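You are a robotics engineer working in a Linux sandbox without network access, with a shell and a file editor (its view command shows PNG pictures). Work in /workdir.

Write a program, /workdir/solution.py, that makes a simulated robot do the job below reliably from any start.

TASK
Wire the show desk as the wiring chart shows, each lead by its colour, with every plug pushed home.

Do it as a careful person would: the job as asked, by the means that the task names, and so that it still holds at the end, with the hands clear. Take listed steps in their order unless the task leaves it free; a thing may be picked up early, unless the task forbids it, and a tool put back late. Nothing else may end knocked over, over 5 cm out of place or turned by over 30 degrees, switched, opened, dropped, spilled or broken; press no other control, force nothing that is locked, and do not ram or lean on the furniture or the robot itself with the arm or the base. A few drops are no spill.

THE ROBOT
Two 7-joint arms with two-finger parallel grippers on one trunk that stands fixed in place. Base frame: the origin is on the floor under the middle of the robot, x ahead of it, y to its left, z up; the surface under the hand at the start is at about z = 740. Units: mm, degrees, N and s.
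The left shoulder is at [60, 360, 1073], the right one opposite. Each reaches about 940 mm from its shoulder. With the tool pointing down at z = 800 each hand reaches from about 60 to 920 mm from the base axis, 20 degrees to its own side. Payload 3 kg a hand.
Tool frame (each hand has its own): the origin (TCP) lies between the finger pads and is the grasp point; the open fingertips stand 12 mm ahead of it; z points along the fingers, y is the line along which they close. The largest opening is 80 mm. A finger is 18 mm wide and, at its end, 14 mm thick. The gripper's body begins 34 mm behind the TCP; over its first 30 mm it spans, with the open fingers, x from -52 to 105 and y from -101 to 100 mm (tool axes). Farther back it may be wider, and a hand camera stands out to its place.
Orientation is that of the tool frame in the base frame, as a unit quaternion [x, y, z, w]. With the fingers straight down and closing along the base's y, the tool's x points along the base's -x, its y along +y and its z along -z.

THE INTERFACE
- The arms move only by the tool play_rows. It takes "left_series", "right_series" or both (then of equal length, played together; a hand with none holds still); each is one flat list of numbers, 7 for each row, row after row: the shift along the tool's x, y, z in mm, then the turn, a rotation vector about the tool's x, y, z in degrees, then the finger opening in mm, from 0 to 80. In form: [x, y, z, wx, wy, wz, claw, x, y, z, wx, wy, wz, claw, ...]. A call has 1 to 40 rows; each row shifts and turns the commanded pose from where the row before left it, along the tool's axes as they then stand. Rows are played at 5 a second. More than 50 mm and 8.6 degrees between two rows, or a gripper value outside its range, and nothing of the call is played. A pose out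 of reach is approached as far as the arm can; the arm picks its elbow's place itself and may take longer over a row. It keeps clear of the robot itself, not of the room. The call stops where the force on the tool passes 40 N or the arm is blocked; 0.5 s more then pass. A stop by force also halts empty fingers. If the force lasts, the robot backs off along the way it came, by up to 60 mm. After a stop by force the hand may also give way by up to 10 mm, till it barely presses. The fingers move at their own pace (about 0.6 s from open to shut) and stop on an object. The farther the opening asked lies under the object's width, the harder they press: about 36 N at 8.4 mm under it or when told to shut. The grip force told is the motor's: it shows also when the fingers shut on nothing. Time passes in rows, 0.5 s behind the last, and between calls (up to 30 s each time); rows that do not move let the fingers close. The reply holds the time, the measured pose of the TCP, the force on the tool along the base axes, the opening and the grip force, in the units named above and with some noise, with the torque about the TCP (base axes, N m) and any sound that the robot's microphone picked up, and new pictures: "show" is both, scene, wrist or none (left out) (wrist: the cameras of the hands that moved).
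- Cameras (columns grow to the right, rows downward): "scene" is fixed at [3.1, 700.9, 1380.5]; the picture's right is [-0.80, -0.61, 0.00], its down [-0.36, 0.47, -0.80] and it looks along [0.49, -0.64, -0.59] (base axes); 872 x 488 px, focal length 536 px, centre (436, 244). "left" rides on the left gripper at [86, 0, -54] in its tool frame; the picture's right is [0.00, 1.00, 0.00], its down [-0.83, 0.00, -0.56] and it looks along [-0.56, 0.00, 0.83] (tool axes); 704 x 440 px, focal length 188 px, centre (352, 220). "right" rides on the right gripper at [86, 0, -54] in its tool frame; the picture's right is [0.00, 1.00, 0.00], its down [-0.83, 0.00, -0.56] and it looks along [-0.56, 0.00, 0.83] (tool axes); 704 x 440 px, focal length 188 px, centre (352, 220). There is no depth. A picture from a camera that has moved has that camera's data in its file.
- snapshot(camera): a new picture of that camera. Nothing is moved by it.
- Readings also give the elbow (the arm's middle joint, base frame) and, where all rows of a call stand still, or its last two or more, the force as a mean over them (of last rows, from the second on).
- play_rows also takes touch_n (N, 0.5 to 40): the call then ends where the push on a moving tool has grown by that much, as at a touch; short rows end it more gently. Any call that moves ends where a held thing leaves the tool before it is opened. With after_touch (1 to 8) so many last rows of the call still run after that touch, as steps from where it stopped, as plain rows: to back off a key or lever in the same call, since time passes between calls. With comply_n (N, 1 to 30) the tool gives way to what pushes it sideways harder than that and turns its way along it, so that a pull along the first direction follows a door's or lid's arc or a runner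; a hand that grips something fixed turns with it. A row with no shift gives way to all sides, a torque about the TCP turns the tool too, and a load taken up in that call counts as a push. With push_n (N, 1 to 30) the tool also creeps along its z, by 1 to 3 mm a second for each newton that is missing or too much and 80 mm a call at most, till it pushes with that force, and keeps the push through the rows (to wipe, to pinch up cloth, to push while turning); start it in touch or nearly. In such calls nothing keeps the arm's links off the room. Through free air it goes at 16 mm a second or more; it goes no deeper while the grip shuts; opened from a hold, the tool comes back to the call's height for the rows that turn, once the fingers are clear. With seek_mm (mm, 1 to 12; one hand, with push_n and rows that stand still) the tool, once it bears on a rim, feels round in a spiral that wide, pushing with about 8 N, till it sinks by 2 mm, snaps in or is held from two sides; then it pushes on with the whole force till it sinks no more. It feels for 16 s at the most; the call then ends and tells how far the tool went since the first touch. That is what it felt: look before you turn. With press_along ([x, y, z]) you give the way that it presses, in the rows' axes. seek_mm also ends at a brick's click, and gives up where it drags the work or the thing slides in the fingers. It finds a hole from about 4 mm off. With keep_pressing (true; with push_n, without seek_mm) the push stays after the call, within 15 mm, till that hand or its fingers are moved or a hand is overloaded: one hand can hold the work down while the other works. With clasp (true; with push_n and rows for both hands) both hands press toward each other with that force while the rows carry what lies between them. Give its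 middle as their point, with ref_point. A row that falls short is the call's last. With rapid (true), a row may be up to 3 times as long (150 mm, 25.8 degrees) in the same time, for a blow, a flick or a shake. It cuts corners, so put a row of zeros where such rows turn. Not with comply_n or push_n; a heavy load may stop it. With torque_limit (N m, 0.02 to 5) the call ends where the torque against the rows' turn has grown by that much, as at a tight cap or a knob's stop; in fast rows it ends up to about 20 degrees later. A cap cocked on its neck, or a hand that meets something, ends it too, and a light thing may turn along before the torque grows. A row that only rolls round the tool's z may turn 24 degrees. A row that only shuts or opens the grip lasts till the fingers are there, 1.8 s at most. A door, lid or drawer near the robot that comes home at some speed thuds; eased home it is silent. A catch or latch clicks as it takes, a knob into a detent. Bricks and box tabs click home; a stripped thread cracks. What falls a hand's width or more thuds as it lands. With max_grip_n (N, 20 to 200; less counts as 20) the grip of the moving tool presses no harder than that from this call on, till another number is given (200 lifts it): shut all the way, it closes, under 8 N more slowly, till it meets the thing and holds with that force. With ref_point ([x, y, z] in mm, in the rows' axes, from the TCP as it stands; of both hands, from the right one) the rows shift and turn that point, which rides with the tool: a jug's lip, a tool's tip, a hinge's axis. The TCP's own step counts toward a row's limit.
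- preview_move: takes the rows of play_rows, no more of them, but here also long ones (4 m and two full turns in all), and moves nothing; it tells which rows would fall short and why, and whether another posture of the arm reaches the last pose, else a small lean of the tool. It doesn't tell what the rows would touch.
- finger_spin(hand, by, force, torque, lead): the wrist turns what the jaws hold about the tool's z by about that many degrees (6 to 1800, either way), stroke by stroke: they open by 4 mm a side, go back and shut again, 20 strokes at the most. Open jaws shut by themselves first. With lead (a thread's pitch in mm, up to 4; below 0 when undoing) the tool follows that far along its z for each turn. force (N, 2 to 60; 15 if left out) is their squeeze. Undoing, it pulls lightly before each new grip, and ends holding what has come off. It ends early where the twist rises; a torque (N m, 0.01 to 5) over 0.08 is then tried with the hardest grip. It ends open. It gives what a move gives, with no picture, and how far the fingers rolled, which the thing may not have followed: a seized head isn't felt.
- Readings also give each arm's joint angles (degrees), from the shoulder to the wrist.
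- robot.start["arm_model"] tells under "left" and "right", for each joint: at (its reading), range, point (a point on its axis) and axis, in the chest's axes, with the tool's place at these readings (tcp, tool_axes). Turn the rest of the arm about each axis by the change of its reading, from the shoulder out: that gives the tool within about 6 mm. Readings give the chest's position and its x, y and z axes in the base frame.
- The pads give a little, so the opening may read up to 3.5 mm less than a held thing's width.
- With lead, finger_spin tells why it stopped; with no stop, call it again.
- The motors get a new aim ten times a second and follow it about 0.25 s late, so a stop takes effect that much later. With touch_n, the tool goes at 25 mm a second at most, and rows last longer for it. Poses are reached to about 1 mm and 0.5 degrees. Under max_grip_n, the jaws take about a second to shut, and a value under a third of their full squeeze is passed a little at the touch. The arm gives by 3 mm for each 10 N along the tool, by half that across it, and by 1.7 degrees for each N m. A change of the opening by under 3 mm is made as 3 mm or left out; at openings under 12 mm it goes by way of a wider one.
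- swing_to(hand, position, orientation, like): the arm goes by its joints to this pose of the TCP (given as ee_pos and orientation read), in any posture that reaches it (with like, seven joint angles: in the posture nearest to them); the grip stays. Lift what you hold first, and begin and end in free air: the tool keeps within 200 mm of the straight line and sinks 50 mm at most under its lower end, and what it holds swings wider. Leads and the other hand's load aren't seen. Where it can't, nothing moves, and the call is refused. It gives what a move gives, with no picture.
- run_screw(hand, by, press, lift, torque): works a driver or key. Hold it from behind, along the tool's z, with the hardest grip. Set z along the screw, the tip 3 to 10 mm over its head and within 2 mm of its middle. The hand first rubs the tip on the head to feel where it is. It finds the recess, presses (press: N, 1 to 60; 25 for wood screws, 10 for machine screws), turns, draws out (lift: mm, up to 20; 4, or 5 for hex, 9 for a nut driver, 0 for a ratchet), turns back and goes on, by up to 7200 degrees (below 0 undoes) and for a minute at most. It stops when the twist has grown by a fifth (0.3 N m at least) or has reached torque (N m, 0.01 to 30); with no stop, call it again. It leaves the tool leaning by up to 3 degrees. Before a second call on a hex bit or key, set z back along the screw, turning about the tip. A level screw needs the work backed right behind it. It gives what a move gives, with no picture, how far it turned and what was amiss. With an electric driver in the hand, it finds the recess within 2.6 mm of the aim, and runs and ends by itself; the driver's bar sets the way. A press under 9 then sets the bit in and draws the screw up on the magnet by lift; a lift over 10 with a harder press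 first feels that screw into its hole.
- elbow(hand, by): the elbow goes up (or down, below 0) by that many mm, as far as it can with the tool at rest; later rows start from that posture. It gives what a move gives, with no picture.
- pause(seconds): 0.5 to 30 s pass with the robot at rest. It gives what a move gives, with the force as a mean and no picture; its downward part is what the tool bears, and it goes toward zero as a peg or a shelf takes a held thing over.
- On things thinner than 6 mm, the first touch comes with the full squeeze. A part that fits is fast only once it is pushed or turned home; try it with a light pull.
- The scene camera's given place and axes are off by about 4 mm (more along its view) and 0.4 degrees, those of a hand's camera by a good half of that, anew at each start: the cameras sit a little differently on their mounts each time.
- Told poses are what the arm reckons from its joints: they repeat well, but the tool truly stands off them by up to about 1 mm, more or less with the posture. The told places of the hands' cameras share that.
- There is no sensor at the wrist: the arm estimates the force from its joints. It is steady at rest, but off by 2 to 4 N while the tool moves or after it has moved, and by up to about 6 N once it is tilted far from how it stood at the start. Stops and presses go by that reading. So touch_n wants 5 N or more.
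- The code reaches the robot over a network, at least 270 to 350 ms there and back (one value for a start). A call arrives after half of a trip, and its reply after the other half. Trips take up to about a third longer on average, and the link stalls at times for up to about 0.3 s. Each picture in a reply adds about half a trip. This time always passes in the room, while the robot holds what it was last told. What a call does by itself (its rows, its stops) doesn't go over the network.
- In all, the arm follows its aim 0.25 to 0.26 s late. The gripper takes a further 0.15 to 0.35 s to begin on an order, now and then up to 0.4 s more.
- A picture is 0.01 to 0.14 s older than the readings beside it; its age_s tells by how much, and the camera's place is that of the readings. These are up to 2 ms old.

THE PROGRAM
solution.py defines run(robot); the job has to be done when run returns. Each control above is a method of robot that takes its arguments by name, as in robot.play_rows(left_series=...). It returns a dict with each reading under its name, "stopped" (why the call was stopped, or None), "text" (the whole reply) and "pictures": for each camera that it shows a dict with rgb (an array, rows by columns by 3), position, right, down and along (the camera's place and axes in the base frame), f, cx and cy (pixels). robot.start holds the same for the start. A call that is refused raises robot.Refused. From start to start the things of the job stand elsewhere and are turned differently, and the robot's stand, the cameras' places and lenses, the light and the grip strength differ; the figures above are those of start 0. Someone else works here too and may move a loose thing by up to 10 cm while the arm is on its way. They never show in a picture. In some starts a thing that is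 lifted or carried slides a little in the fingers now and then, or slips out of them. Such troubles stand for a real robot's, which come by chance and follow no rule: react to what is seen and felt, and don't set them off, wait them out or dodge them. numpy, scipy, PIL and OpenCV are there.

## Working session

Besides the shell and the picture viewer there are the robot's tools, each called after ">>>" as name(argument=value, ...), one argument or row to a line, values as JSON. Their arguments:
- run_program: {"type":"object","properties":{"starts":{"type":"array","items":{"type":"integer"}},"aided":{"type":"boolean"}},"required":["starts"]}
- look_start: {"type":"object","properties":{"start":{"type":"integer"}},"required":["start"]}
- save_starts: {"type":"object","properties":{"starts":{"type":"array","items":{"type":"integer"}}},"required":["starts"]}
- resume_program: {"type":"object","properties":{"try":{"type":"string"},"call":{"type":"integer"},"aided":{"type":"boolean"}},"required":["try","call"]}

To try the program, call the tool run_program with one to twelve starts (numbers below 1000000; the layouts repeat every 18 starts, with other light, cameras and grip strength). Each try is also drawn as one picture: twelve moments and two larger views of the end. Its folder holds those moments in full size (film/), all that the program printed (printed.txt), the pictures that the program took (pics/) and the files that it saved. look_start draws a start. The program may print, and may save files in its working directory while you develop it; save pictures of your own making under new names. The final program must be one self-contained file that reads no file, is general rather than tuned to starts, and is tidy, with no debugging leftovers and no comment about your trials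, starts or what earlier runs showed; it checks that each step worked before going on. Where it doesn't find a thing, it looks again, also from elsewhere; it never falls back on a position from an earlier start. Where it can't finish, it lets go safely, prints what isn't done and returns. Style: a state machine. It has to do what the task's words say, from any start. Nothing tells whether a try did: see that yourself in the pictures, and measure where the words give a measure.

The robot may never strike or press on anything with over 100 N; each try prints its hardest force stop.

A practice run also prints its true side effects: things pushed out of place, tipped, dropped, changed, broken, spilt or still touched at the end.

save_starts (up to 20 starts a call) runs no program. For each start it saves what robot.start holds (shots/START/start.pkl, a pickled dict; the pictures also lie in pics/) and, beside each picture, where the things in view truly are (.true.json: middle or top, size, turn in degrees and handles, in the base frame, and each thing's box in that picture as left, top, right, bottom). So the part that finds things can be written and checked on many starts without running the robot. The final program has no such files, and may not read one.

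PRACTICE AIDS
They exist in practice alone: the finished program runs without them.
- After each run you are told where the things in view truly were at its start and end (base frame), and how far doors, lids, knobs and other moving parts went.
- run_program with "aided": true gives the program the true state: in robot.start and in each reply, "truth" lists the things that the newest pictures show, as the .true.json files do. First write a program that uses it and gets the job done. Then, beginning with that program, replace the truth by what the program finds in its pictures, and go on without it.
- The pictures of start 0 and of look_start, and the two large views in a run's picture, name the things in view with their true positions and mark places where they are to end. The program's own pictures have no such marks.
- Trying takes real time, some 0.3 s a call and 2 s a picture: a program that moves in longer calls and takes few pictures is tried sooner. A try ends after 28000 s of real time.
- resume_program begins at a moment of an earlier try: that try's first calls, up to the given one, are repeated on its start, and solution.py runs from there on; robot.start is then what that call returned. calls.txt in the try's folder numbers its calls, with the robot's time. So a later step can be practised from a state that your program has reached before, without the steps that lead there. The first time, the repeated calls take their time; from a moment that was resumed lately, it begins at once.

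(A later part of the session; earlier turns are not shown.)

View /workdir/v/scenes0.png

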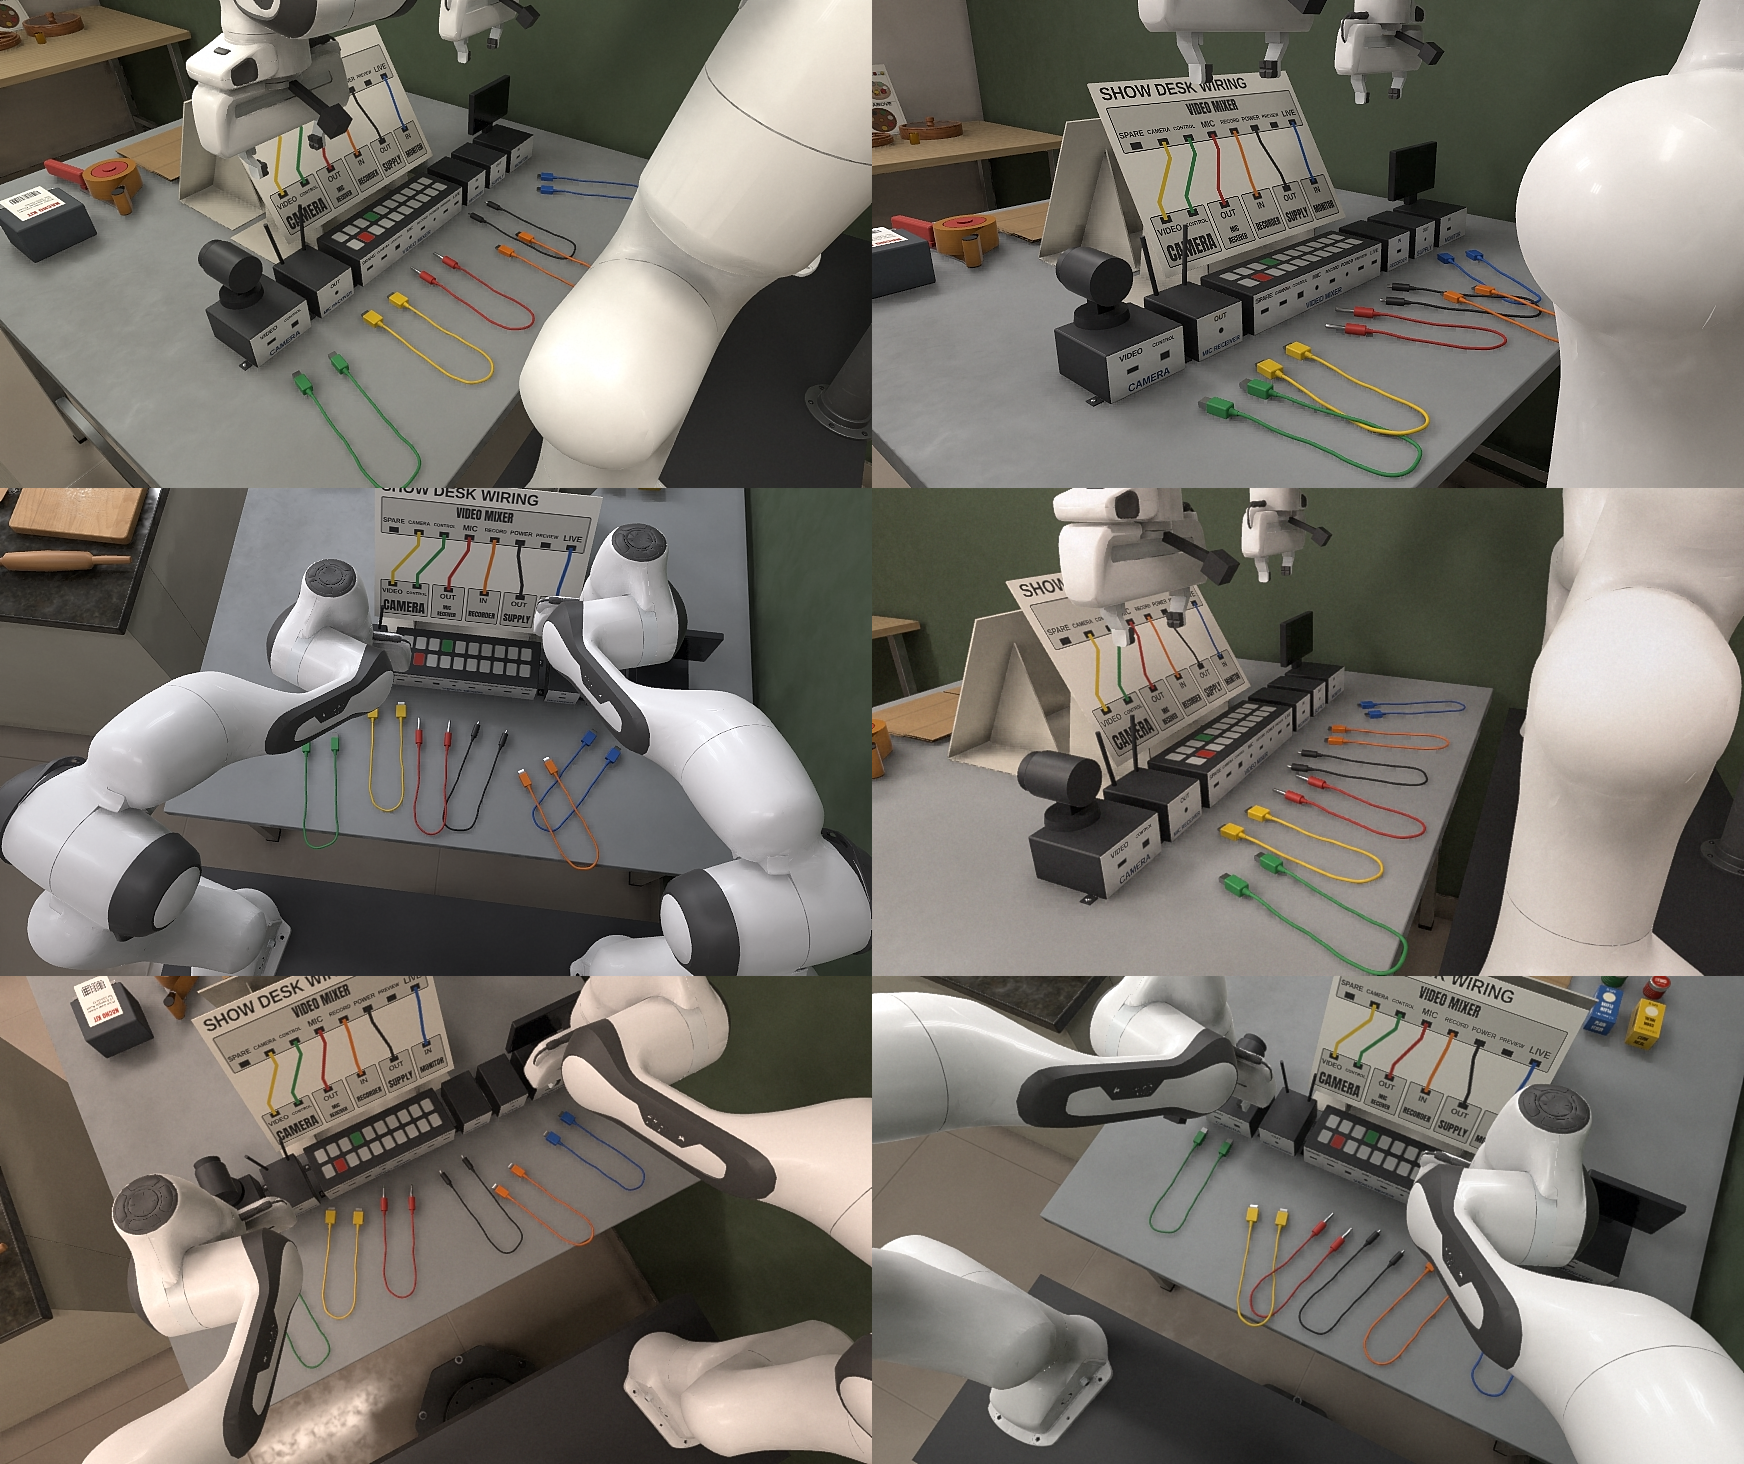

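View /workdir/v/scenes1.png

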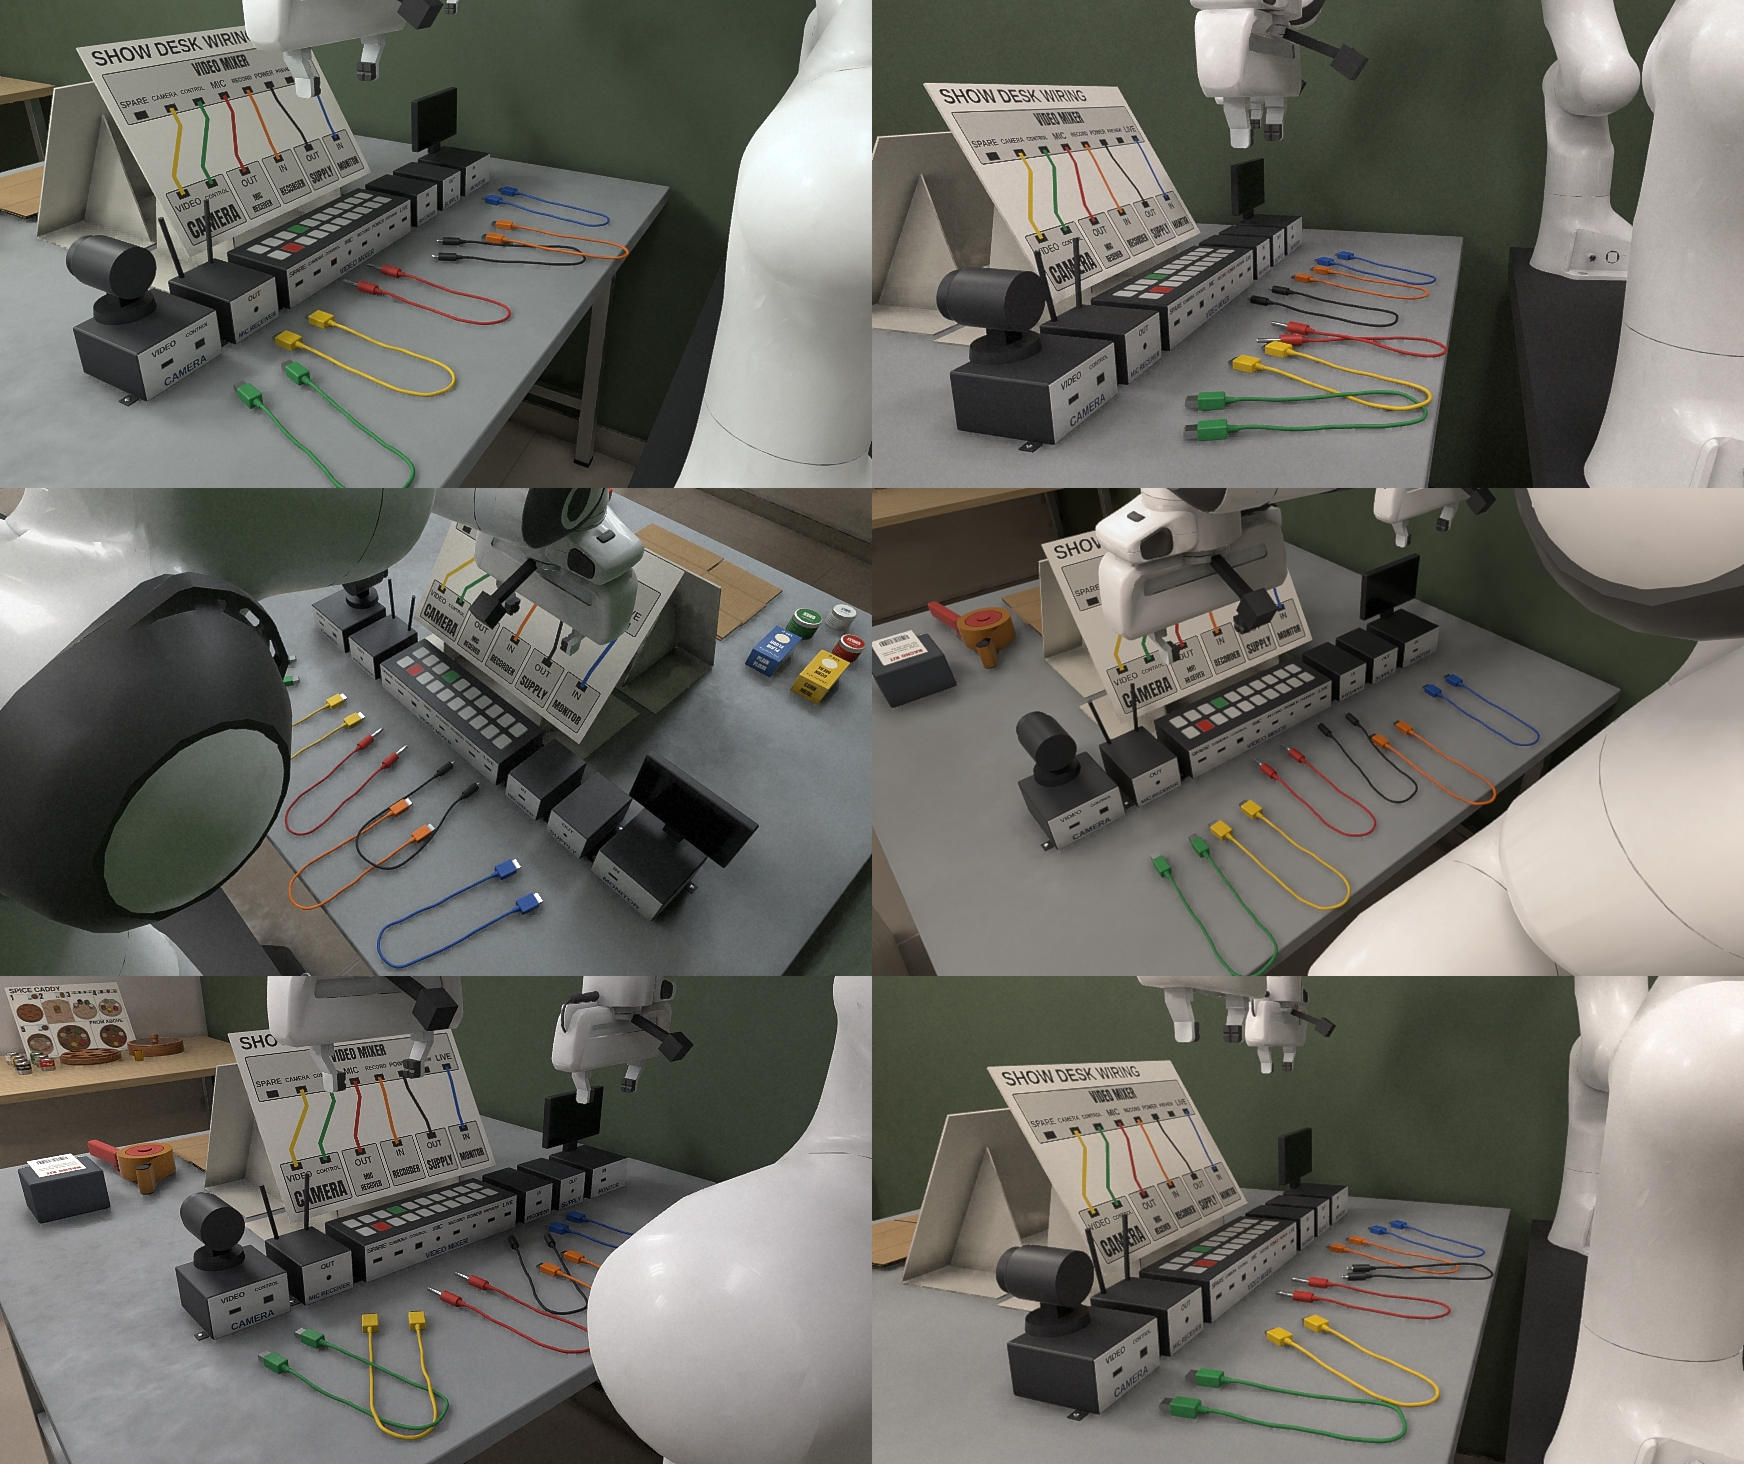

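View /workdir/v/scenes2.png

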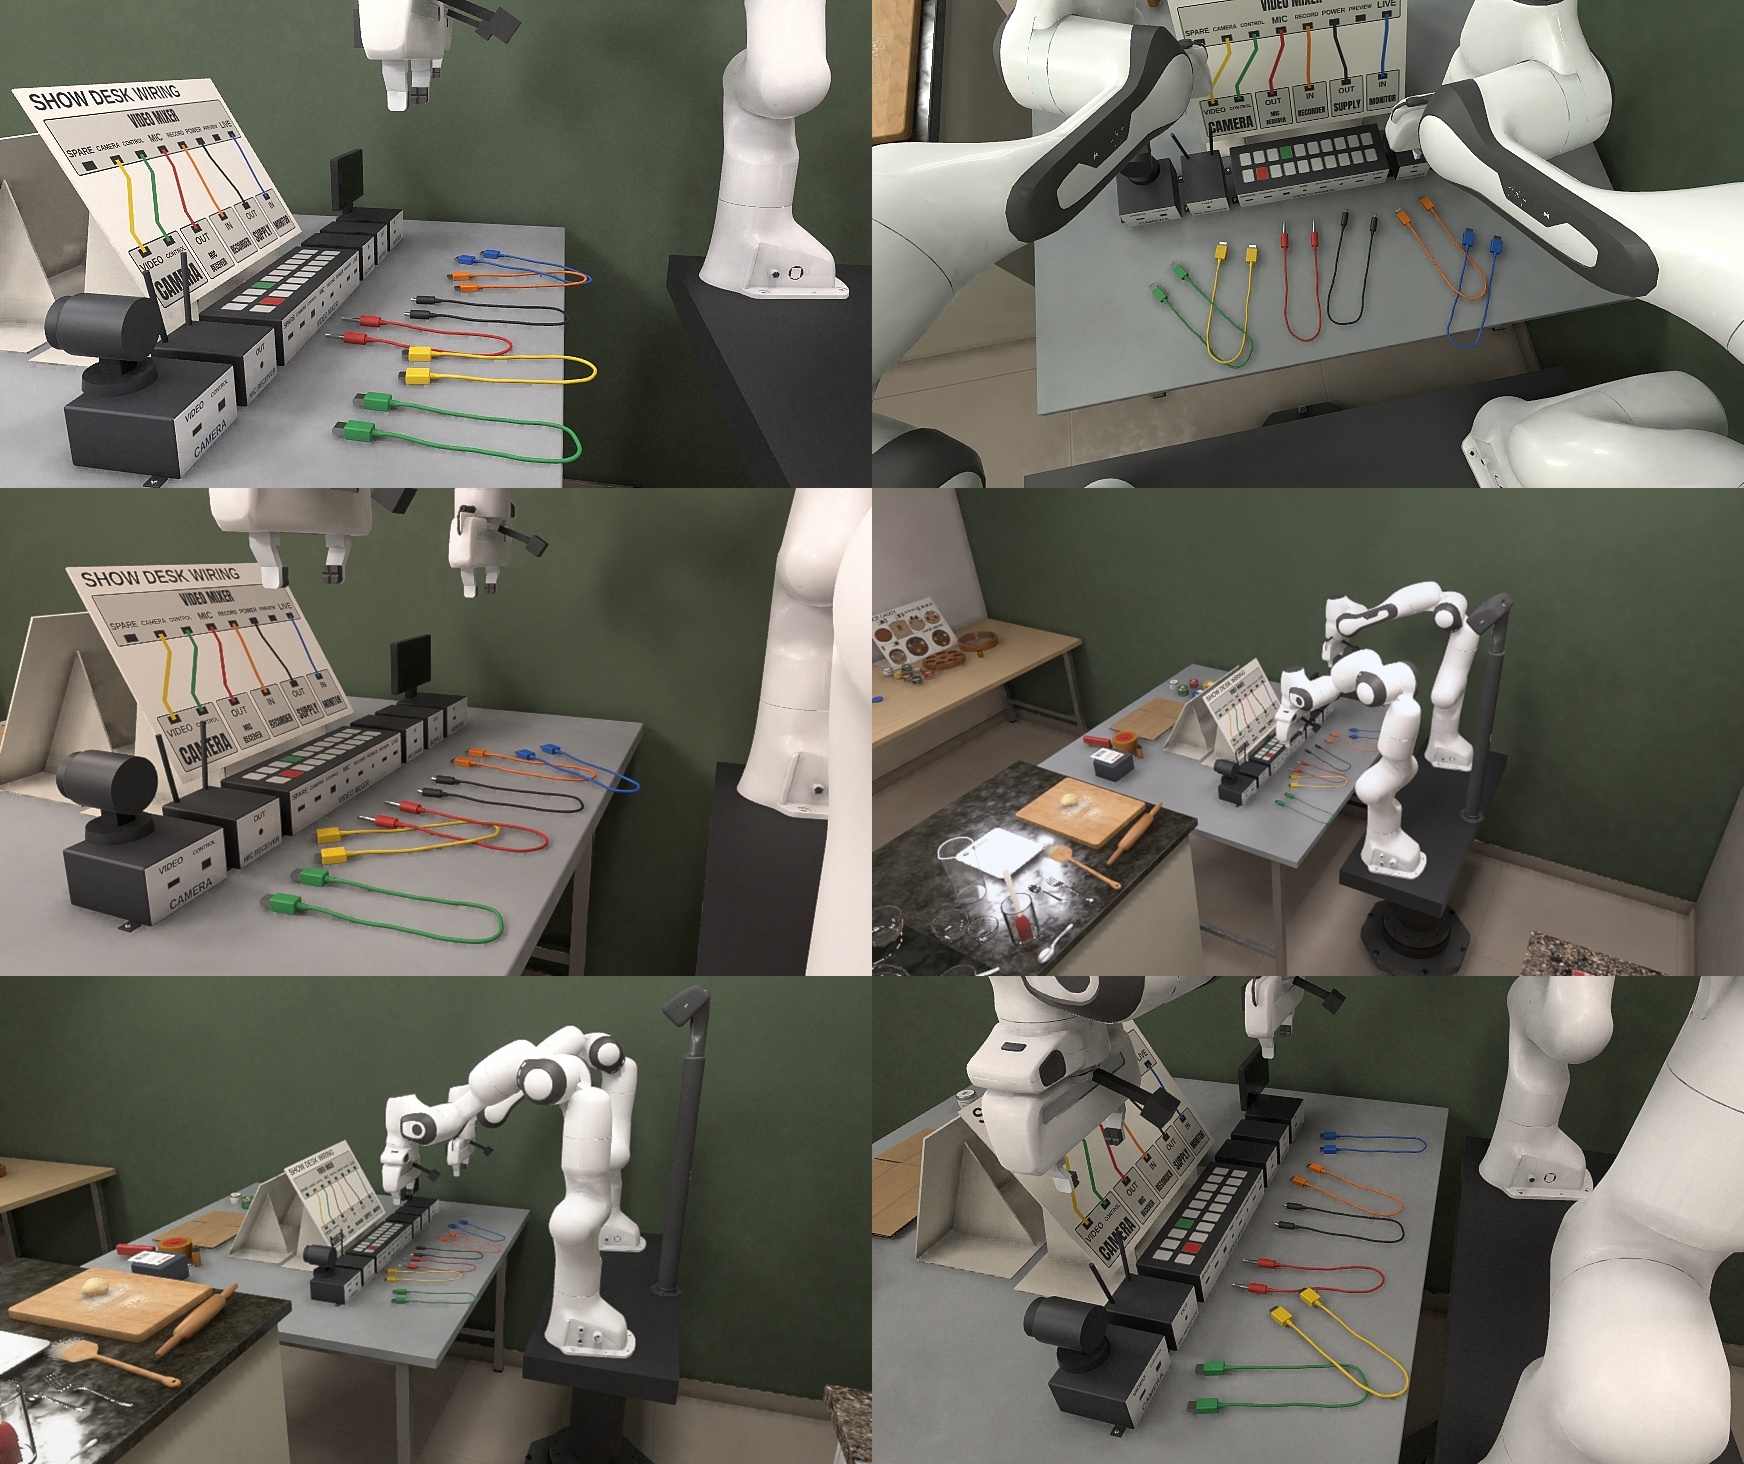

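```bash
cd /workdir; python3 -c "
import json,pickle
for s in range(18):
    d=pickle.load(open(f'shots/{s}/start.pkl','rb'))
    print(s,'L',d['left_ee_pos'],d['left_orientation'],'R',d['right_ee_pos'],'chest',d['chest position'], 'f',[ (c,p['f'],p['rgb'].shape) for c,p in d['pictures'].items()])
    seen={}
    for c in ['scene','left','right']:
        for t in json.load(open(f'shots/{s}/pics/000_{c}.true.json'))['things']:
            seen[(t['name'],tuple(t['centre']))]=t
    print('   ',sorted(set(k[0] for k in seen if 'plug' not in k[0] and 'lead' not in k[0])))
    print('   ','; '.join(f\"{k[0][:3]} {k[1][0]:.0f},{k[1][1]:.0f},{k[1][2]:.0f} y{t['yaw']+90:.0f}\" for k,t in sorted(seen.items()) if 'plug' in k[0]))
print({t['name']:t.get('size') for t in seen.values()})
"
```

```text
0 L [520.7, 320.6, 1062.8] [0.0, 1.0, 0.0, 0.0] R [537.0, -139.0, 1078.8] chest [-0.2, 0.2, 1073.0] f [('scene', 536.0, (488, 872, 3)), ('right', 187.6, (440, 704, 3)), ('left', 187.6, (440, 704, 3))]
    []
    bla 497,-160,746 y-6; bla 500,-99,746 y-7; gre 449,353,747 y-15; gre 464,411,747 y-15; ora 382,-99,746 y-6; ora 392,-38,745 y-4; red 467,56,747 y-7; red 473,115,747 y-7; yel 467,192,746 y-5; yel 472,252,746 y-5
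1 L [494.8, 263.0, 1107.6] [0.0, 1.0, -0.001, 0.0] R [630.5, -187.8, 1044.6] chest [0.2, 0.0, 1072.9] f [('scene', 656.9, (488, 872, 3)), ('right', 187.6, (440, 704, 3)), ('left', 187.6, (440, 704, 3))]
    []
    bla 507,-70,746 y28; bla 532,-125,746 y26; gre 485,253,747 y8; gre 490,310,747 y11; ora 421,-202,747 y-9; ora 447,-145,746 y-12; red 502,56,747 y25; red 527,2,747 y25; yel 508,209,746 y-7; yel 513,150,746 y-3
2 L [506.2, 187.3, 1007.9] [0.001, 1.0, 0.001, -0.001] R [566.3, -209.2, 1074.7] chest [0.0, -0.0, 1072.7] f [('scene', 670.4, (488, 872, 3)), ('right', 187.6, (440, 704, 3)), ('left', 187.6, (440, 704, 3))]
    []
    bla 495,-101,746 y-14; bla 508,-42,746 y-13; gre 433,306,747 y10; gre 444,247,747 y10; ora 414,-154,746 y31; ora 447,-205,746 y34; red 490,76,747 y7; red 491,14,747 y2; yel 523,179,746 y8; yel 532,120,746 y8
3 L [519.8, 276.2, 1048.5] [-0.001, 1.0, 0.0, -0.001] R [602.3, -217.5, 1046.4] chest [0.1, 0.1, 1073.1] f [('scene', 574.2, (488, 872, 3)), ('right', 187.6, (440, 704, 3)), ('left', 187.6, (440, 704, 3))]
    []
    bla 470,-23,746 y6; bla 477,-83,746 y6; gre 395,246,747 y-19; gre 415,303,747 y-19; ora 453,-159,745 y14; ora 468,-217,745 y14; red 432,17,747 y-13; red 446,75,747 y-14; yel 465,141,746 y-11; yel 477,200,746 y-11
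4 L [599.7, 234.1, 1012.7] [-0.001, 1.0, 0.0, 0.0] R [595.8, -361.2, 1098.4] chest [0.0, -0.1, 1072.9] f [('scene', 502.1, (488, 872, 3)), ('right', 187.6, (440, 704, 3)), ('left', 187.6, (440, 704, 3))]
    []
    bla 620,-148,746 y8; bla 629,-208,746 y8; gre 602,307,747 y4; gre 606,247,747 y4; ora 537,-244,745 y25; ora 563,-299,745 y25; red 613,-61,747 y-25; red 639,-6,747 y-25; yel 628,61,746 y-29; yel 657,113,746 y-29
5 L [505.6, 253.6, 1030.2] [0.0, 1.0, 0.0, 0.0] R [483.3, -182.8, 1015.9] chest [-0.1, -0.1, 1073.1] f [('scene', 563.0, (488, 872, 3)), ('right', 187.6, (440, 704, 3)), ('left', 187.6, (440, 704, 3))]
    []
    bla 479,-101,746 y-19; bla 499,-44,746 y-19; gre 548,307,747 y0; gre 548,367,747 y0; ora 479,-225,745 y-18; ora 498,-168,745 y-18; red 467,9,747 y-15; red 481,54,747 y-15; yel 440,187,746 y20; yel 458,131,746 y15
6 L [494.4, 307.3, 1076.1] [-0.001, 1.0, 0.0, 0.0] R [664.2, -179.5, 1094.2] chest [-0.0, 0.0, 1073.1] f [('scene', 664.0, (488, 872, 3)), ('right', 187.6, (440, 704, 3)), ('left', 187.6, (440, 704, 3))]
    []
    bla 537,7,746 y26; bla 560,-49,746 y26; gre 535,363,747 y-17; gre 553,421,747 y-17; ora 504,-98,746 y4; ora 514,-159,745 y9; red 593,95,747 y0; red 593,155,747 y0; yel 586,255,746 y-3; yel 589,315,746 y-3
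7 L [447.8, 263.8, 1018.7] [0.0, 1.0, 0.0, -0.001] R [637.5, -207.1, 1006.0] chest [0.1, -0.2, 1072.9] f [('scene', 641.4, (488, 872, 3)), ('right', 187.6, (440, 704, 3)), ('left', 187.6, (440, 704, 3))]
    []
    bla 532,-64,746 y-16; bla 547,-6,746 y-16; gre 462,377,747 y23; gre 487,322,747 y20; ora 497,-202,745 y-18; ora 516,-145,745 y-18; red 462,148,749 y205; red 466,95,747 y166; yel 460,171,746 y-17; yel 483,223,746 y-13
8 L [579.0, 147.4, 1015.9] [-0.001, 1.0, -0.001, 0.0] R [599.9, -237.2, 1106.5] chest [-0.0, 0.1, 1073.0] f [('scene', 587.4, (488, 872, 3)), ('right', 187.6, (440, 704, 3)), ('left', 187.6, (440, 704, 3))]
    []
    bla 552,-129,746 y2; bla 554,-190,746 y2; gre 461,226,747 y-27; gre 488,280,747 y-27; ora 441,-199,745 y-4; ora 445,-139,745 y-4; red 495,6,747 y8; red 503,-53,747 y8; yel 498,62,746 y-3; yel 501,122,746 y-3
9 L [467.8, 296.3, 1099.8] [0.0, 1.0, 0.0, 0.0] R [548.2, -154.7, 1083.0] chest [0.0, 0.0, 1073.0] f [('scene', 616.0, (488, 872, 3)), ('right', 187.6, (440, 704, 3)), ('left', 187.6, (440, 704, 3))]
    []
    bla 585,-55,746 y-10; bla 595,4,746 y-10; gre 512,323,747 y-5; gre 518,383,747 y-5; ora 505,-109,745 y-2; ora 507,-49,745 y-2; red 583,88,747 y0; red 584,148,747 y-1; yel 517,282,746 y5; yel 522,222,746 y5
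10 L [515.9, 289.6, 1086.1] [0.001, 1.0, -0.001, -0.001] R [515.9, -86.8, 1015.4] chest [-0.1, -0.0, 1073.0] f [('scene', 670.4, (488, 872, 3)), ('right', 187.6, (440, 704, 3)), ('left', 187.6, (440, 704, 3))]
    []
    bla 613,-104,746 y-33; bla 646,-54,746 y-33; gre 595,395,747 y12; gre 612,336,747 y16; ora 546,-31,746 y4; ora 550,-91,745 y4; red 584,142,747 y9; red 593,83,747 y9; yel 561,210,746 y-34; yel 595,260,746 y-34
11 L [471.7, 300.0, 1108.8] [0.001, 1.0, 0.0, 0.0] R [626.3, -230.5, 1060.6] chest [-0.1, 0.1, 1072.9] f [('scene', 634.6, (488, 872, 3)), ('right', 187.6, (440, 704, 3)), ('left', 187.6, (440, 704, 3))]
    []
    bla 410,-22,746 y24; bla 414,-62,746 y22; gre 468,396,747 y5; gre 474,337,747 y5; ora 463,-209,745 y-19; ora 482,-153,745 y-17; red 467,25,747 y-1; red 468,86,747 y-1; yel 411,164,746 y-30; yel 441,216,746 y-30
12 L [530.4, 124.0, 1068.6] [-0.001, 1.0, 0.0, 0.0] R [601.2, -333.8, 1083.1] chest [0.1, 0.1, 1073.1] f [('scene', 660.3, (488, 872, 3)), ('right', 187.6, (440, 704, 3)), ('left', 187.6, (440, 704, 3))]
    []
    bla 566,-85,746 y4; bla 570,-145,746 y4; gre 558,171,747 y-2; gre 560,231,747 y-2; ora 513,-217,745 y21; ora 535,-273,745 y20; red 638,-44,747 y-2; red 641,16,747 y-3; yel 527,103,746 y10; yel 537,44,746 y10
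13 L [594.6, 141.7, 1109.1] [0.0, 1.0, 0.0, 0.0] R [466.7, -271.9, 1103.5] chest [0.1, -0.1, 1072.9] f [('scene', 532.6, (488, 872, 3)), ('right', 187.6, (440, 704, 3)), ('left', 187.6, (440, 704, 3))]
    []
    bla 505,-212,746 y-22; bla 527,-156,746 y-22; gre 441,231,747 y33; gre 479,186,747 y34; ora 506,-276,745 y22; ora 529,-331,745 y22; red 505,-88,747 y-8; red 513,-28,747 y-8; yel 485,43,746 y-13; yel 503,102,746 y-19
14 L [530.2, 159.1, 1069.0] [0.0, 1.0, 0.0, 0.0] R [548.7, -373.0, 1029.9] chest [0.1, 0.0, 1073.1] f [('scene', 670.4, (488, 872, 3)), ('right', 187.6, (440, 704, 3)), ('left', 187.6, (440, 704, 3))]
    []
    bla 541,-151,746 y4; bla 545,-211,746 y4; gre 548,201,747 y5; gre 553,142,747 y5; ora 550,-371,745 y-3; ora 553,-312,745 y-3; red 554,-85,747 y-8; red 560,-25,747 y-1; yel 561,86,746 y37; yel 598,38,746 y39
15 L [490.1, 186.0, 1013.5] [0.0, 1.0, 0.001, -0.001] R [560.3, -338.9, 1103.9] chest [-0.0, -0.1, 1073.0] f [('scene', 670.4, (488, 872, 3)), ('right', 187.6, (440, 704, 3)), ('left', 187.6, (440, 704, 3))]
    []
    bla 569,-188,746 y-20; bla 590,-131,746 y-20; gre 509,194,747 y-9; gre 518,254,747 y-9; ora 542,-249,745 y2; ora 544,-309,745 y2; red 572,-36,747 y0; red 572,24,747 y1; yel 527,123,746 y25; yel 553,69,746 y26
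16 L [576.5, 217.3, 1029.2] [0.0, 1.0, 0.0, 0.0] R [521.1, -177.2, 1012.2] chest [-0.1, -0.0, 1073.1] f [('scene', 670.4, (488, 872, 3)), ('right', 187.6, (440, 704, 3)), ('left', 187.6, (440, 704, 3))]
    []
    bla 622,-23,746 y11; bla 634,-82,746 y11; gre 553,318,747 y18; gre 572,261,747 y18; ora 568,-246,745 y-18; ora 588,-189,745 y-19; red 616,80,747 y9; red 626,21,747 y9; yel 630,188,746 y21; yel 651,132,746 y21
17 L [578.8, 274.0, 1087.8] [0.0, 1.0, 0.0, 0.0] R [502.8, -153.2, 1064.8] chest [-0.0, 0.0, 1073.0] f [('scene', 569.7, (488, 872, 3)), ('right', 187.6, (440, 704, 3)), ('left', 187.6, (440, 704, 3))]
    []
    bla 471,-67,746 y2; bla 473,-127,746 y2; gre 467,327,747 y18; gre 481,268,747 y17; ora 464,-268,745 y-20; ora 485,-212,745 y-20; red 480,104,747 y4; red 484,43,747 y4; yel 383,100,746 y-33; yel 415,150,746 y-33
{'yellow lead': None, 'yellow plug': [21.0, 12.0, 47.0], 'green lead': None, 'green plug': [16.0, 14.0, 51.0], 'red lead': None, 'red plug': [15.0, 15.0, 68.0], 'orange lead': None, 'orange plug': [17.0, 11.0, 47.0], 'black lead': None, 'black plug': [13.0, 13.0, 48.0], 'blue lead': None}
```

```bash
cd /workdir; cat > lib0.py <<'EOF'
import numpy as np, pickle, time
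from scipy.spatial.transform import Rotation as Rot
def Rdown(yaw=0.,tilt=0.):
    return Rot.from_euler('z',yaw,degrees=True).as_matrix()@Rot.from_euler('y',-tilt,degrees=True).as_matrix()@np.diag([-1.,1,-1])
class H:
    def __init__(s,robot,name):
        s.r=robot;s.n=name;s.last=robot.start;s.grip=robot.start[name+'_finger_gap']
        s.upd(robot.start); s.cp=s.p.copy(); s.cR=s.R.copy()
    def upd(s,rep):
        s.last=rep;s.p=np.array(rep[s.n+'_ee_pos'],float);s.R=Rot.from_quat(rep[s.n+'_orientation']).as_matrix()
    def rows(s,p,R,grip,step=40,astep=7):
        p=np.array(p,float)
        rv=Rot.from_matrix(s.cR.T@R).as_rotvec()
        n=int(max(1,np.ceil(np.linalg.norm(p-s.cp)/step),np.ceil(np.degrees(np.linalg.norm(rv))/astep)))
        out=[];Rc=s.cR
        for i in range(n):
            out+=list(Rc.T@(p-s.cp)/n)+list(np.degrees(rv)/n)+[grip]
            Rc=Rc@Rot.from_rotvec(rv/n).as_matrix()
        return [float(x) for x in out]
    def go(s,p,R,grip=None,step=40,hold=0,**kw):
        if grip is not None: s.grip=grip
        rows=s.rows(p,R,s.grip,step)+[0,0,0,0,0,0,s.grip]*hold
        rep=s.r.play_rows(**{s.n+'_series':rows},**kw)
        s.upd(rep); s.cp=np.array(p,float); s.cR=R
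        if rep['stopped']: s.cp=s.p.copy(); s.cR=s.R.copy()
        print(s.n,'to',np.round(p,1),'at',s.p,'aerr',np.round(np.degrees(Rot.from_matrix(s.R@R.T).as_rotvec()),2),'F',rep[s.n+'_force'],'gap',rep[s.n+'_finger_gap'],'stop',rep['stopped'],'t',rep['time_s'])
        return rep
EOF
cat lib0.py > solution.py; cat >> solution.py <<'EOF'
def run(robot):
    L=H(robot,'left');Rr=H(robot,'right')
    print(robot.start.get('truth'))
    rep=L.go([480,250,950],Rdown(0,30),show='wrist',hold=2)
    print(rep['text']); print(rep.keys())
    for y in [350,250,150,50]:
        L.go([500,y,820],Rdown(0,25),show='both' if y==250 else 'wrist',hold=2)
    L.go([470,222,800],Rdown(0,0),show='wrist',hold=2)
    L.go([520,222,790],Rdown(0,-25),show='wrist',hold=2)
    L.go([470,382,800],Rdown(0,0),show='wrist',hold=2)
    L.go([450,400,1000],Rdown(0,0))
    Rr.go([480,-100,950],Rdown(0,30),show='wrist',hold=2)
    for y in [50,-50,-150,-250,-350]:
        Rr.go([510,y,820],Rdown(0,25),show='wrist',hold=2)
    rep=robot.snapshot(camera='right')
    print(rep['text']); print(rep.keys())
EOF
```

```text
(no output)
```

>>> run_program(
  starts=[0],
  aided=true,
)

```text
start 0: the program ran to its end; ended at 35 s after 16 calls; force stops 0; side effects: none; picture: runs/002_start0/film.png
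truly, at the start (base frame, mm): yellow lead middle [346.0, 232.0, 743.0]; yellow plug middle [472.0, 252.0, 746.0], turned -95.0 degrees; yellow plug middle [467.0, 192.0, 746.0], turned -95.0 degrees; green lead middle [334.0, 414.0, 743.0]; green plug middle [464.0, 411.0, 747.0], turned -105.0 degrees; green plug middle [449.0, 353.0, 747.0], turned -105.0 degrees; red lead middle [343.0, 100.0, 743.0]; red plug middle [473.0, 115.0, 747.0], turned -97.0 degrees; red plug middle [467.0, 56.0, 747.0], turned -97.0 degrees; orange lead middle [263.0, -58.0, 743.0]; orange plug middle [392.0, -38.0, 745.0], turned -94.0 degrees; orange plug middle [382.0, -99.0, 746.0], turned -96.0 degrees; black lead middle [374.0, -117.0, 743.0]; black plug middle [500.0, -99.0, 746.0], turned -97.0 degrees; black plug middle [497.0, -160.0, 746.0], turned -96.0 degrees; blue lead middle [337.0, -372.0, 743.0]
truly, at the end (base frame, mm): yellow lead middle [346.0, 232.0, 743.0]; yellow plug middle [472.0, 252.0, 746.0], turned -95.0 degrees; yellow plug middle [467.0, 192.0, 746.0], turned -95.0 degrees; green lead middle [334.0, 414.0, 743.0]; green plug middle [464.0, 411.0, 747.0], turned -105.0 degrees; green plug middle [449.0, 353.0, 747.0], turned -105.0 degrees; red lead middle [343.0, 100.0, 743.0]; red plug middle [473.0, 115.0, 747.0], turned -97.0 degrees; red plug middle [467.0, 56.0, 747.0], turned -97.0 degrees; orange lead middle [263.0, -58.0, 743.0]; orange plug middle [392.0, -38.0, 745.0], turned -94.0 degrees; orange plug middle [382.0, -99.0, 746.0], turned -96.0 degrees; black lead middle [374.0, -117.0, 743.0]; black plug middle [500.0, -99.0, 746.0], turned -97.0 degrees; black plug middle [497.0, -160.0, 746.0], turned -96.0 degrees; blue lead middle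 [337.0, -372.0, 743.0]
[0.04, 0.17, 0.05]
right_finger_gap: 80.0
right_finger_force: 0.0
right_joint angles: [20.0, -4.0, 4.8, 122.1, 0.4, 61.9, 24.5]
right_elbow: [114.0, -332.9, 1394.0]
left joints allow a turn about the tool's z of: [280.0, -160.0]
chest position: [-0.2, 0.2, 1073.0]
chest axes: [[1.0, 0.0, 0.0], [0.0, 1.0, 0.0], [0.0, 0.0, 1.0]]
dict_keys(['stopped', 'text', 'time_s', 'left_ee_pos', 'left_orientation', 'left_force', 'left_mean force', 'left_torque', 'left_finger_gap', 'left_finger_force', 'left_joint angles', 'left_elbow', 'right_ee_pos', 'right_orientation', 'right_force', 'right_mean force', 'right_torque', 'right_finger_gap', 'right_finger_force', 'right_joint angles', 'right_elbow', "left joints allow a turn about the tool's z of", 'chest position', 'chest axes', 'truth', 'pictures'])
left to [500 350 820] at [499.8 349.5 820.2] aerr [ 0.02 -0.18 -0.11] F [-0.2, -0.3, 0.5] gap 80.0 stop None t 5.2
left to [500 250 820] at [499.6 249.4 820. ] aerr [ 0.02 -0.18 -0.11] F [1.3, -0.7, 0.6] gap 80.0 stop None t 7.1
left to [500 150 820] at [500.2 149.4 819.8] aerr [ 0.   -0.07  0.  ] F [0.1, 1.4, 0.7] gap 80.0 stop None t 9.3
left to [500  50 820] at [500.2  49.7 820.5] aerr [ 0.   -0.07  0.  ] F [-0.2, -0.7, 0.5] gap 80.0 stop None t 11.3
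left to [470 222 800] at [469.9 221.9 800. ] aerr [0.   0.11 0.11] F [1.6, -1.2, -0.3] gap 80.0 stop None t 13.7
left to [520 222 790] at [520.4 221.8 789.9] aerr [-0.14 -0.04 -0.09] F [1.4, -1.2, -0.6] gap 80.0 stop None t 15.9
left to [470 382 800] at [469.7 382.2 800.1] aerr [0.11 0.11 0.  ] F [-0.4, -1.2, 0.0] gap 80.0 stop None t 18.3
left to [ 450  400 1000] at [450.7 399.3 999.4] aerr [-0.11  0.11  0.  ] F [-0.6, -0.5, -1.1] gap 80.0 stop None t 21.6
right to [ 480 -100  950] at [ 480.2 -100.7  950. ] aerr [ 0.   -0.13  0.  ] F [0.6, 0.9, 1.8] gap 80.0 stop None t 24.0
right to [510  50 820] at [510.   49.7 819.7] aerr [-0.2  -0.07 -0.16] F [1.1, -0.6, 1.4] gap 80.0 stop None t 26.6
right to [510 -50 820] at [509.9 -50.5 819.9] aerr [-0.2  -0.07 -0.16] F [1.6, 0.8, 2.0] gap 80.0 stop None t 28.6
right to [ 510 -150  820] at [ 510.4 -150.4  820.1] aerr [-0.2  -0.07 -0.16] F [0.6, 1.0, 1.8] gap 80.0 stop None t 30.6
right to [ 510 -250  820] at [ 510.2 -250.6  819.8] aerr [-0.2  -0.07 -0.16] F [0.9, 1.5, 2.8] gap 80.0 stop None t 32.6
right to [ 510 -350  820] at [ 510.1 -350.1  819.7] aerr [ 0.   -0.07  0.  ] F [0.9, 0.5, 1.8] gap 80.0 stop None t 34.6
taken
dict_keys(['stopped', 'text', 'taken', 'truth', 'pictures'])
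```

```bash
cd /workdir; ls runs/002_start0 runs/002_start0/pics runs/002_start0/film; cat runs/002_start0/calls.txt | cut -c1-200; head -c 2500 runs/002_start0/printed.txt | tail -c 100; sed -n 2,20p runs/002_start0/printed.txt | cut -c1-250
```

```text
runs/002_start0:
calls.txt
film
film.png
pics
printed.txt
solution.py

runs/002_start0/film:
00_0s.png
01_5s.png
02_5s.png
03_7s.png
04_14s.png
05_14s.png
06_22s.png
07_22s.png
08_29s.png
09_35s.png
10_35s.png
11_35s.png

runs/002_start0/pics:
000_left.json
000_left.png
000_right.json
000_right.png
000_scene.json
000_scene.png
001_left.json
001_left.png
002_left.json
002_left.png
004_left.json
004_left.png
004_scene.json
004_scene.png
005_left.json
005_left.png
006_left.json
006_left.png
007_left.json
007_left.png
009_left.json
009_left.png
010_left.json
010_left.png
013_right.json
013_right.png
014_right.json
014_right.png
015_right.json
015_right.png
017_right.json
017_right.png
018_right.json
018_right.png
019_right.json
019_right.png
021_right.json
021_right.png
1 2.2 s play_rows
2 5.2 s play_rows
3 7.1 s play_rows
4 9.3 s play_rows
5 11.3 s play_rows
6 13.7 s play_rows
7 15.9 s play_rows
8 18.3 s play_rows
9 21.6 s play_rows
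10 24.0 s play_rows
11 26.6 s play_rows
12 28.6 s play_rows
13 30.6 s play_rows
14 32.6 s play_rows
15 34.6 s play_rows
16 35.1 s snapshot
.0, -429.0, 742.0], [443.0, -351.0, 746.0], [416.0, -298.0, 746.0]], 'top_z': 746.0}]
left to [480 2left to [480 250 950] at [480.5 249.4 950. ] aerr [-0.06  0.09  0.22] F [1.2, -0.8, 1.4] gap 80.0 stop None t 2.2
time_s: 2.2
left_ee_pos: [480.5, 249.4, 950.0]
left_orientation: [-0.002, 0.966, 0.0, 0.258]
left_force: [1.2, -0.8, 1.4]
left_mean force: [0.83, -1.16, 1.47]
left_torque: [-0.08, 0.38, 0.1]
left_finger_gap: 80.0
left_finger_force: 0.0
left_joint angles: [-21.1, -14.6, 34.9, 165.3, -18.8, -2.4, 34.4]
left_elbow: [64.0, 311.2, 1396.0]
right_ee_pos: [537.1, -139.0, 1078.7]
right_orientation: [0.0, 1.0, 0.0, 0.0]
right_force: [2.0, -0.3, 1.3]
right_mean force: [1.69, -0.46, 1.08]
right_torque: [0.04, 0.17, 0.05]
right_finger_gap: 80.0
right_finger_force: 0.0
right_joint angles: [20.0, -4.0, 4.8, 122.1, 0.4, 61.9, 24.5]
```

View /workdir/runs/002_start0/film.png

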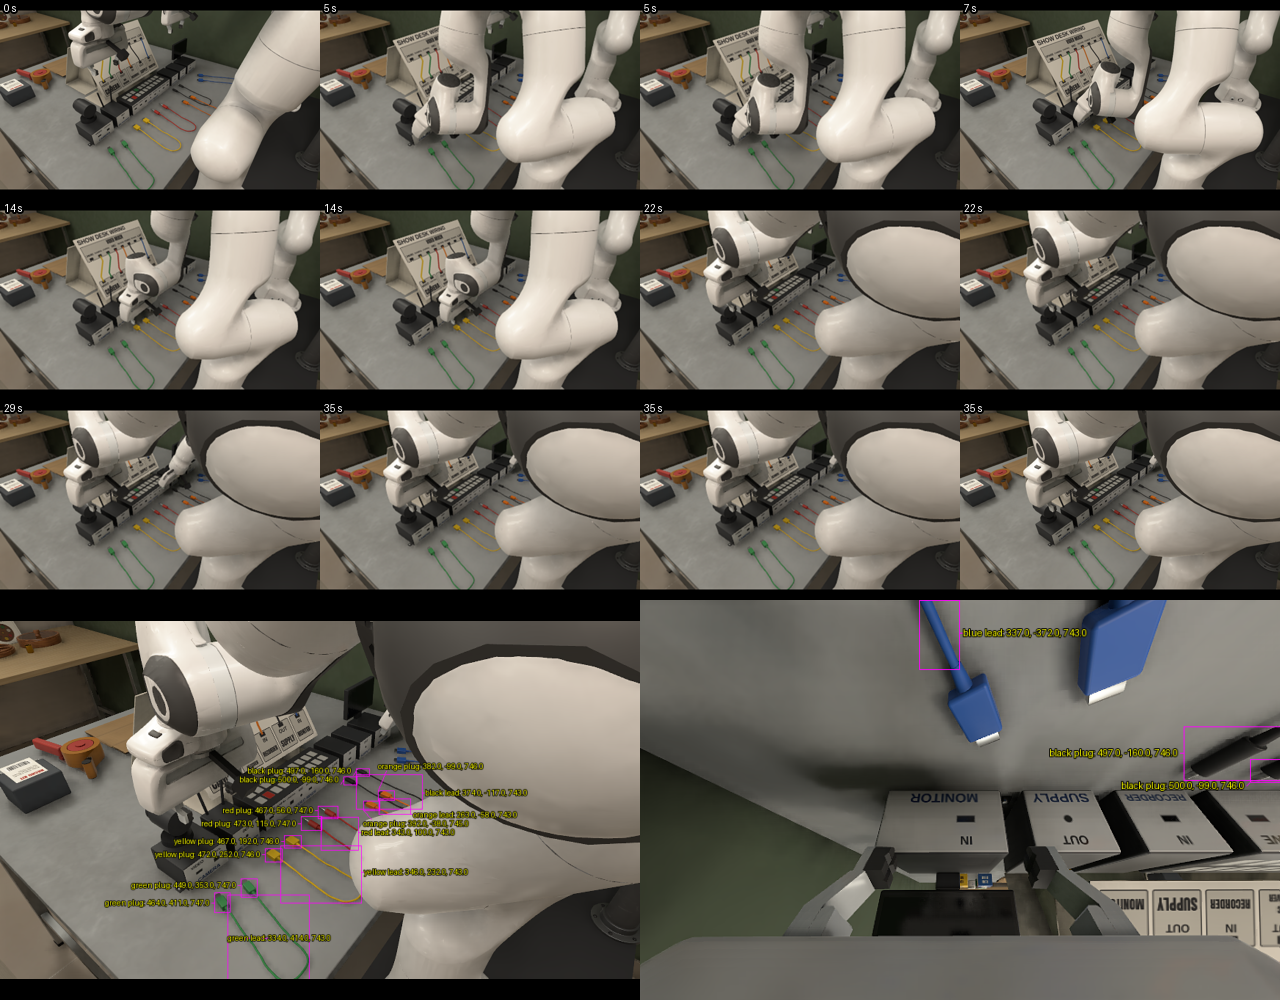

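```bash
cd /workdir; cat > mont.py <<'EOF'
import sys
from PIL import Image, ImageDraw
def mont(files,out,cols=2,rot=True,scale=1,crop=None):
    ims=[]
    for f in files:
        im=Image.open(f).convert('RGB')
        if rot and 'scene' not in f and 'film' not in f: im=im.rotate(180)
        if crop: im=im.crop(crop)
        if scale!=1: im=im.resize((int(im.width*scale),int(im.height*scale)),Image.LANCZOS)
        ImageDraw.Draw(im).text((3,3),f.split('/')[-1],fill=(255,255,0))
        ims.append(im)
    w=max(i.width for i in ims);h=max(i.height for i in ims)
    M=Image.new('RGB',(w*min(cols,len(ims)),h*((len(ims)+cols-1)//cols)))
    for k,i in enumerate(ims): M.paste(i,((k%cols)*w,(k//cols)*h))
    M.save(out)
if __name__=='__main__':
    import argparse
    a=argparse.ArgumentParser();a.add_argument('out');a.add_argument('files',nargs='+');a.add_argument('-c',type=int,default=2);a.add_argument('-s',type=float,default=1);a.add_argument('--crop',default=None);a.add_argument('--norot',action='store_true')
    a=a.parse_args()
    mont(a.files,a.out,a.c,not a.norot,a.s,tuple(map(int,a.crop.split(','))) if a.crop else None)
EOF
P=runs/002_start0/pics; python3 mont.py v/a.png $P/001_left.png $P/002_left.png $P/004_left.png $P/005_left.png $P/007_left.png $P/009_left.png;  python3 mont.py v/b.png $P/010_left.png $P/013_right.png $P/014_right.png $P/015_right.png $P/017_right.png $P/018_right.png
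```

```text
(no output)
```

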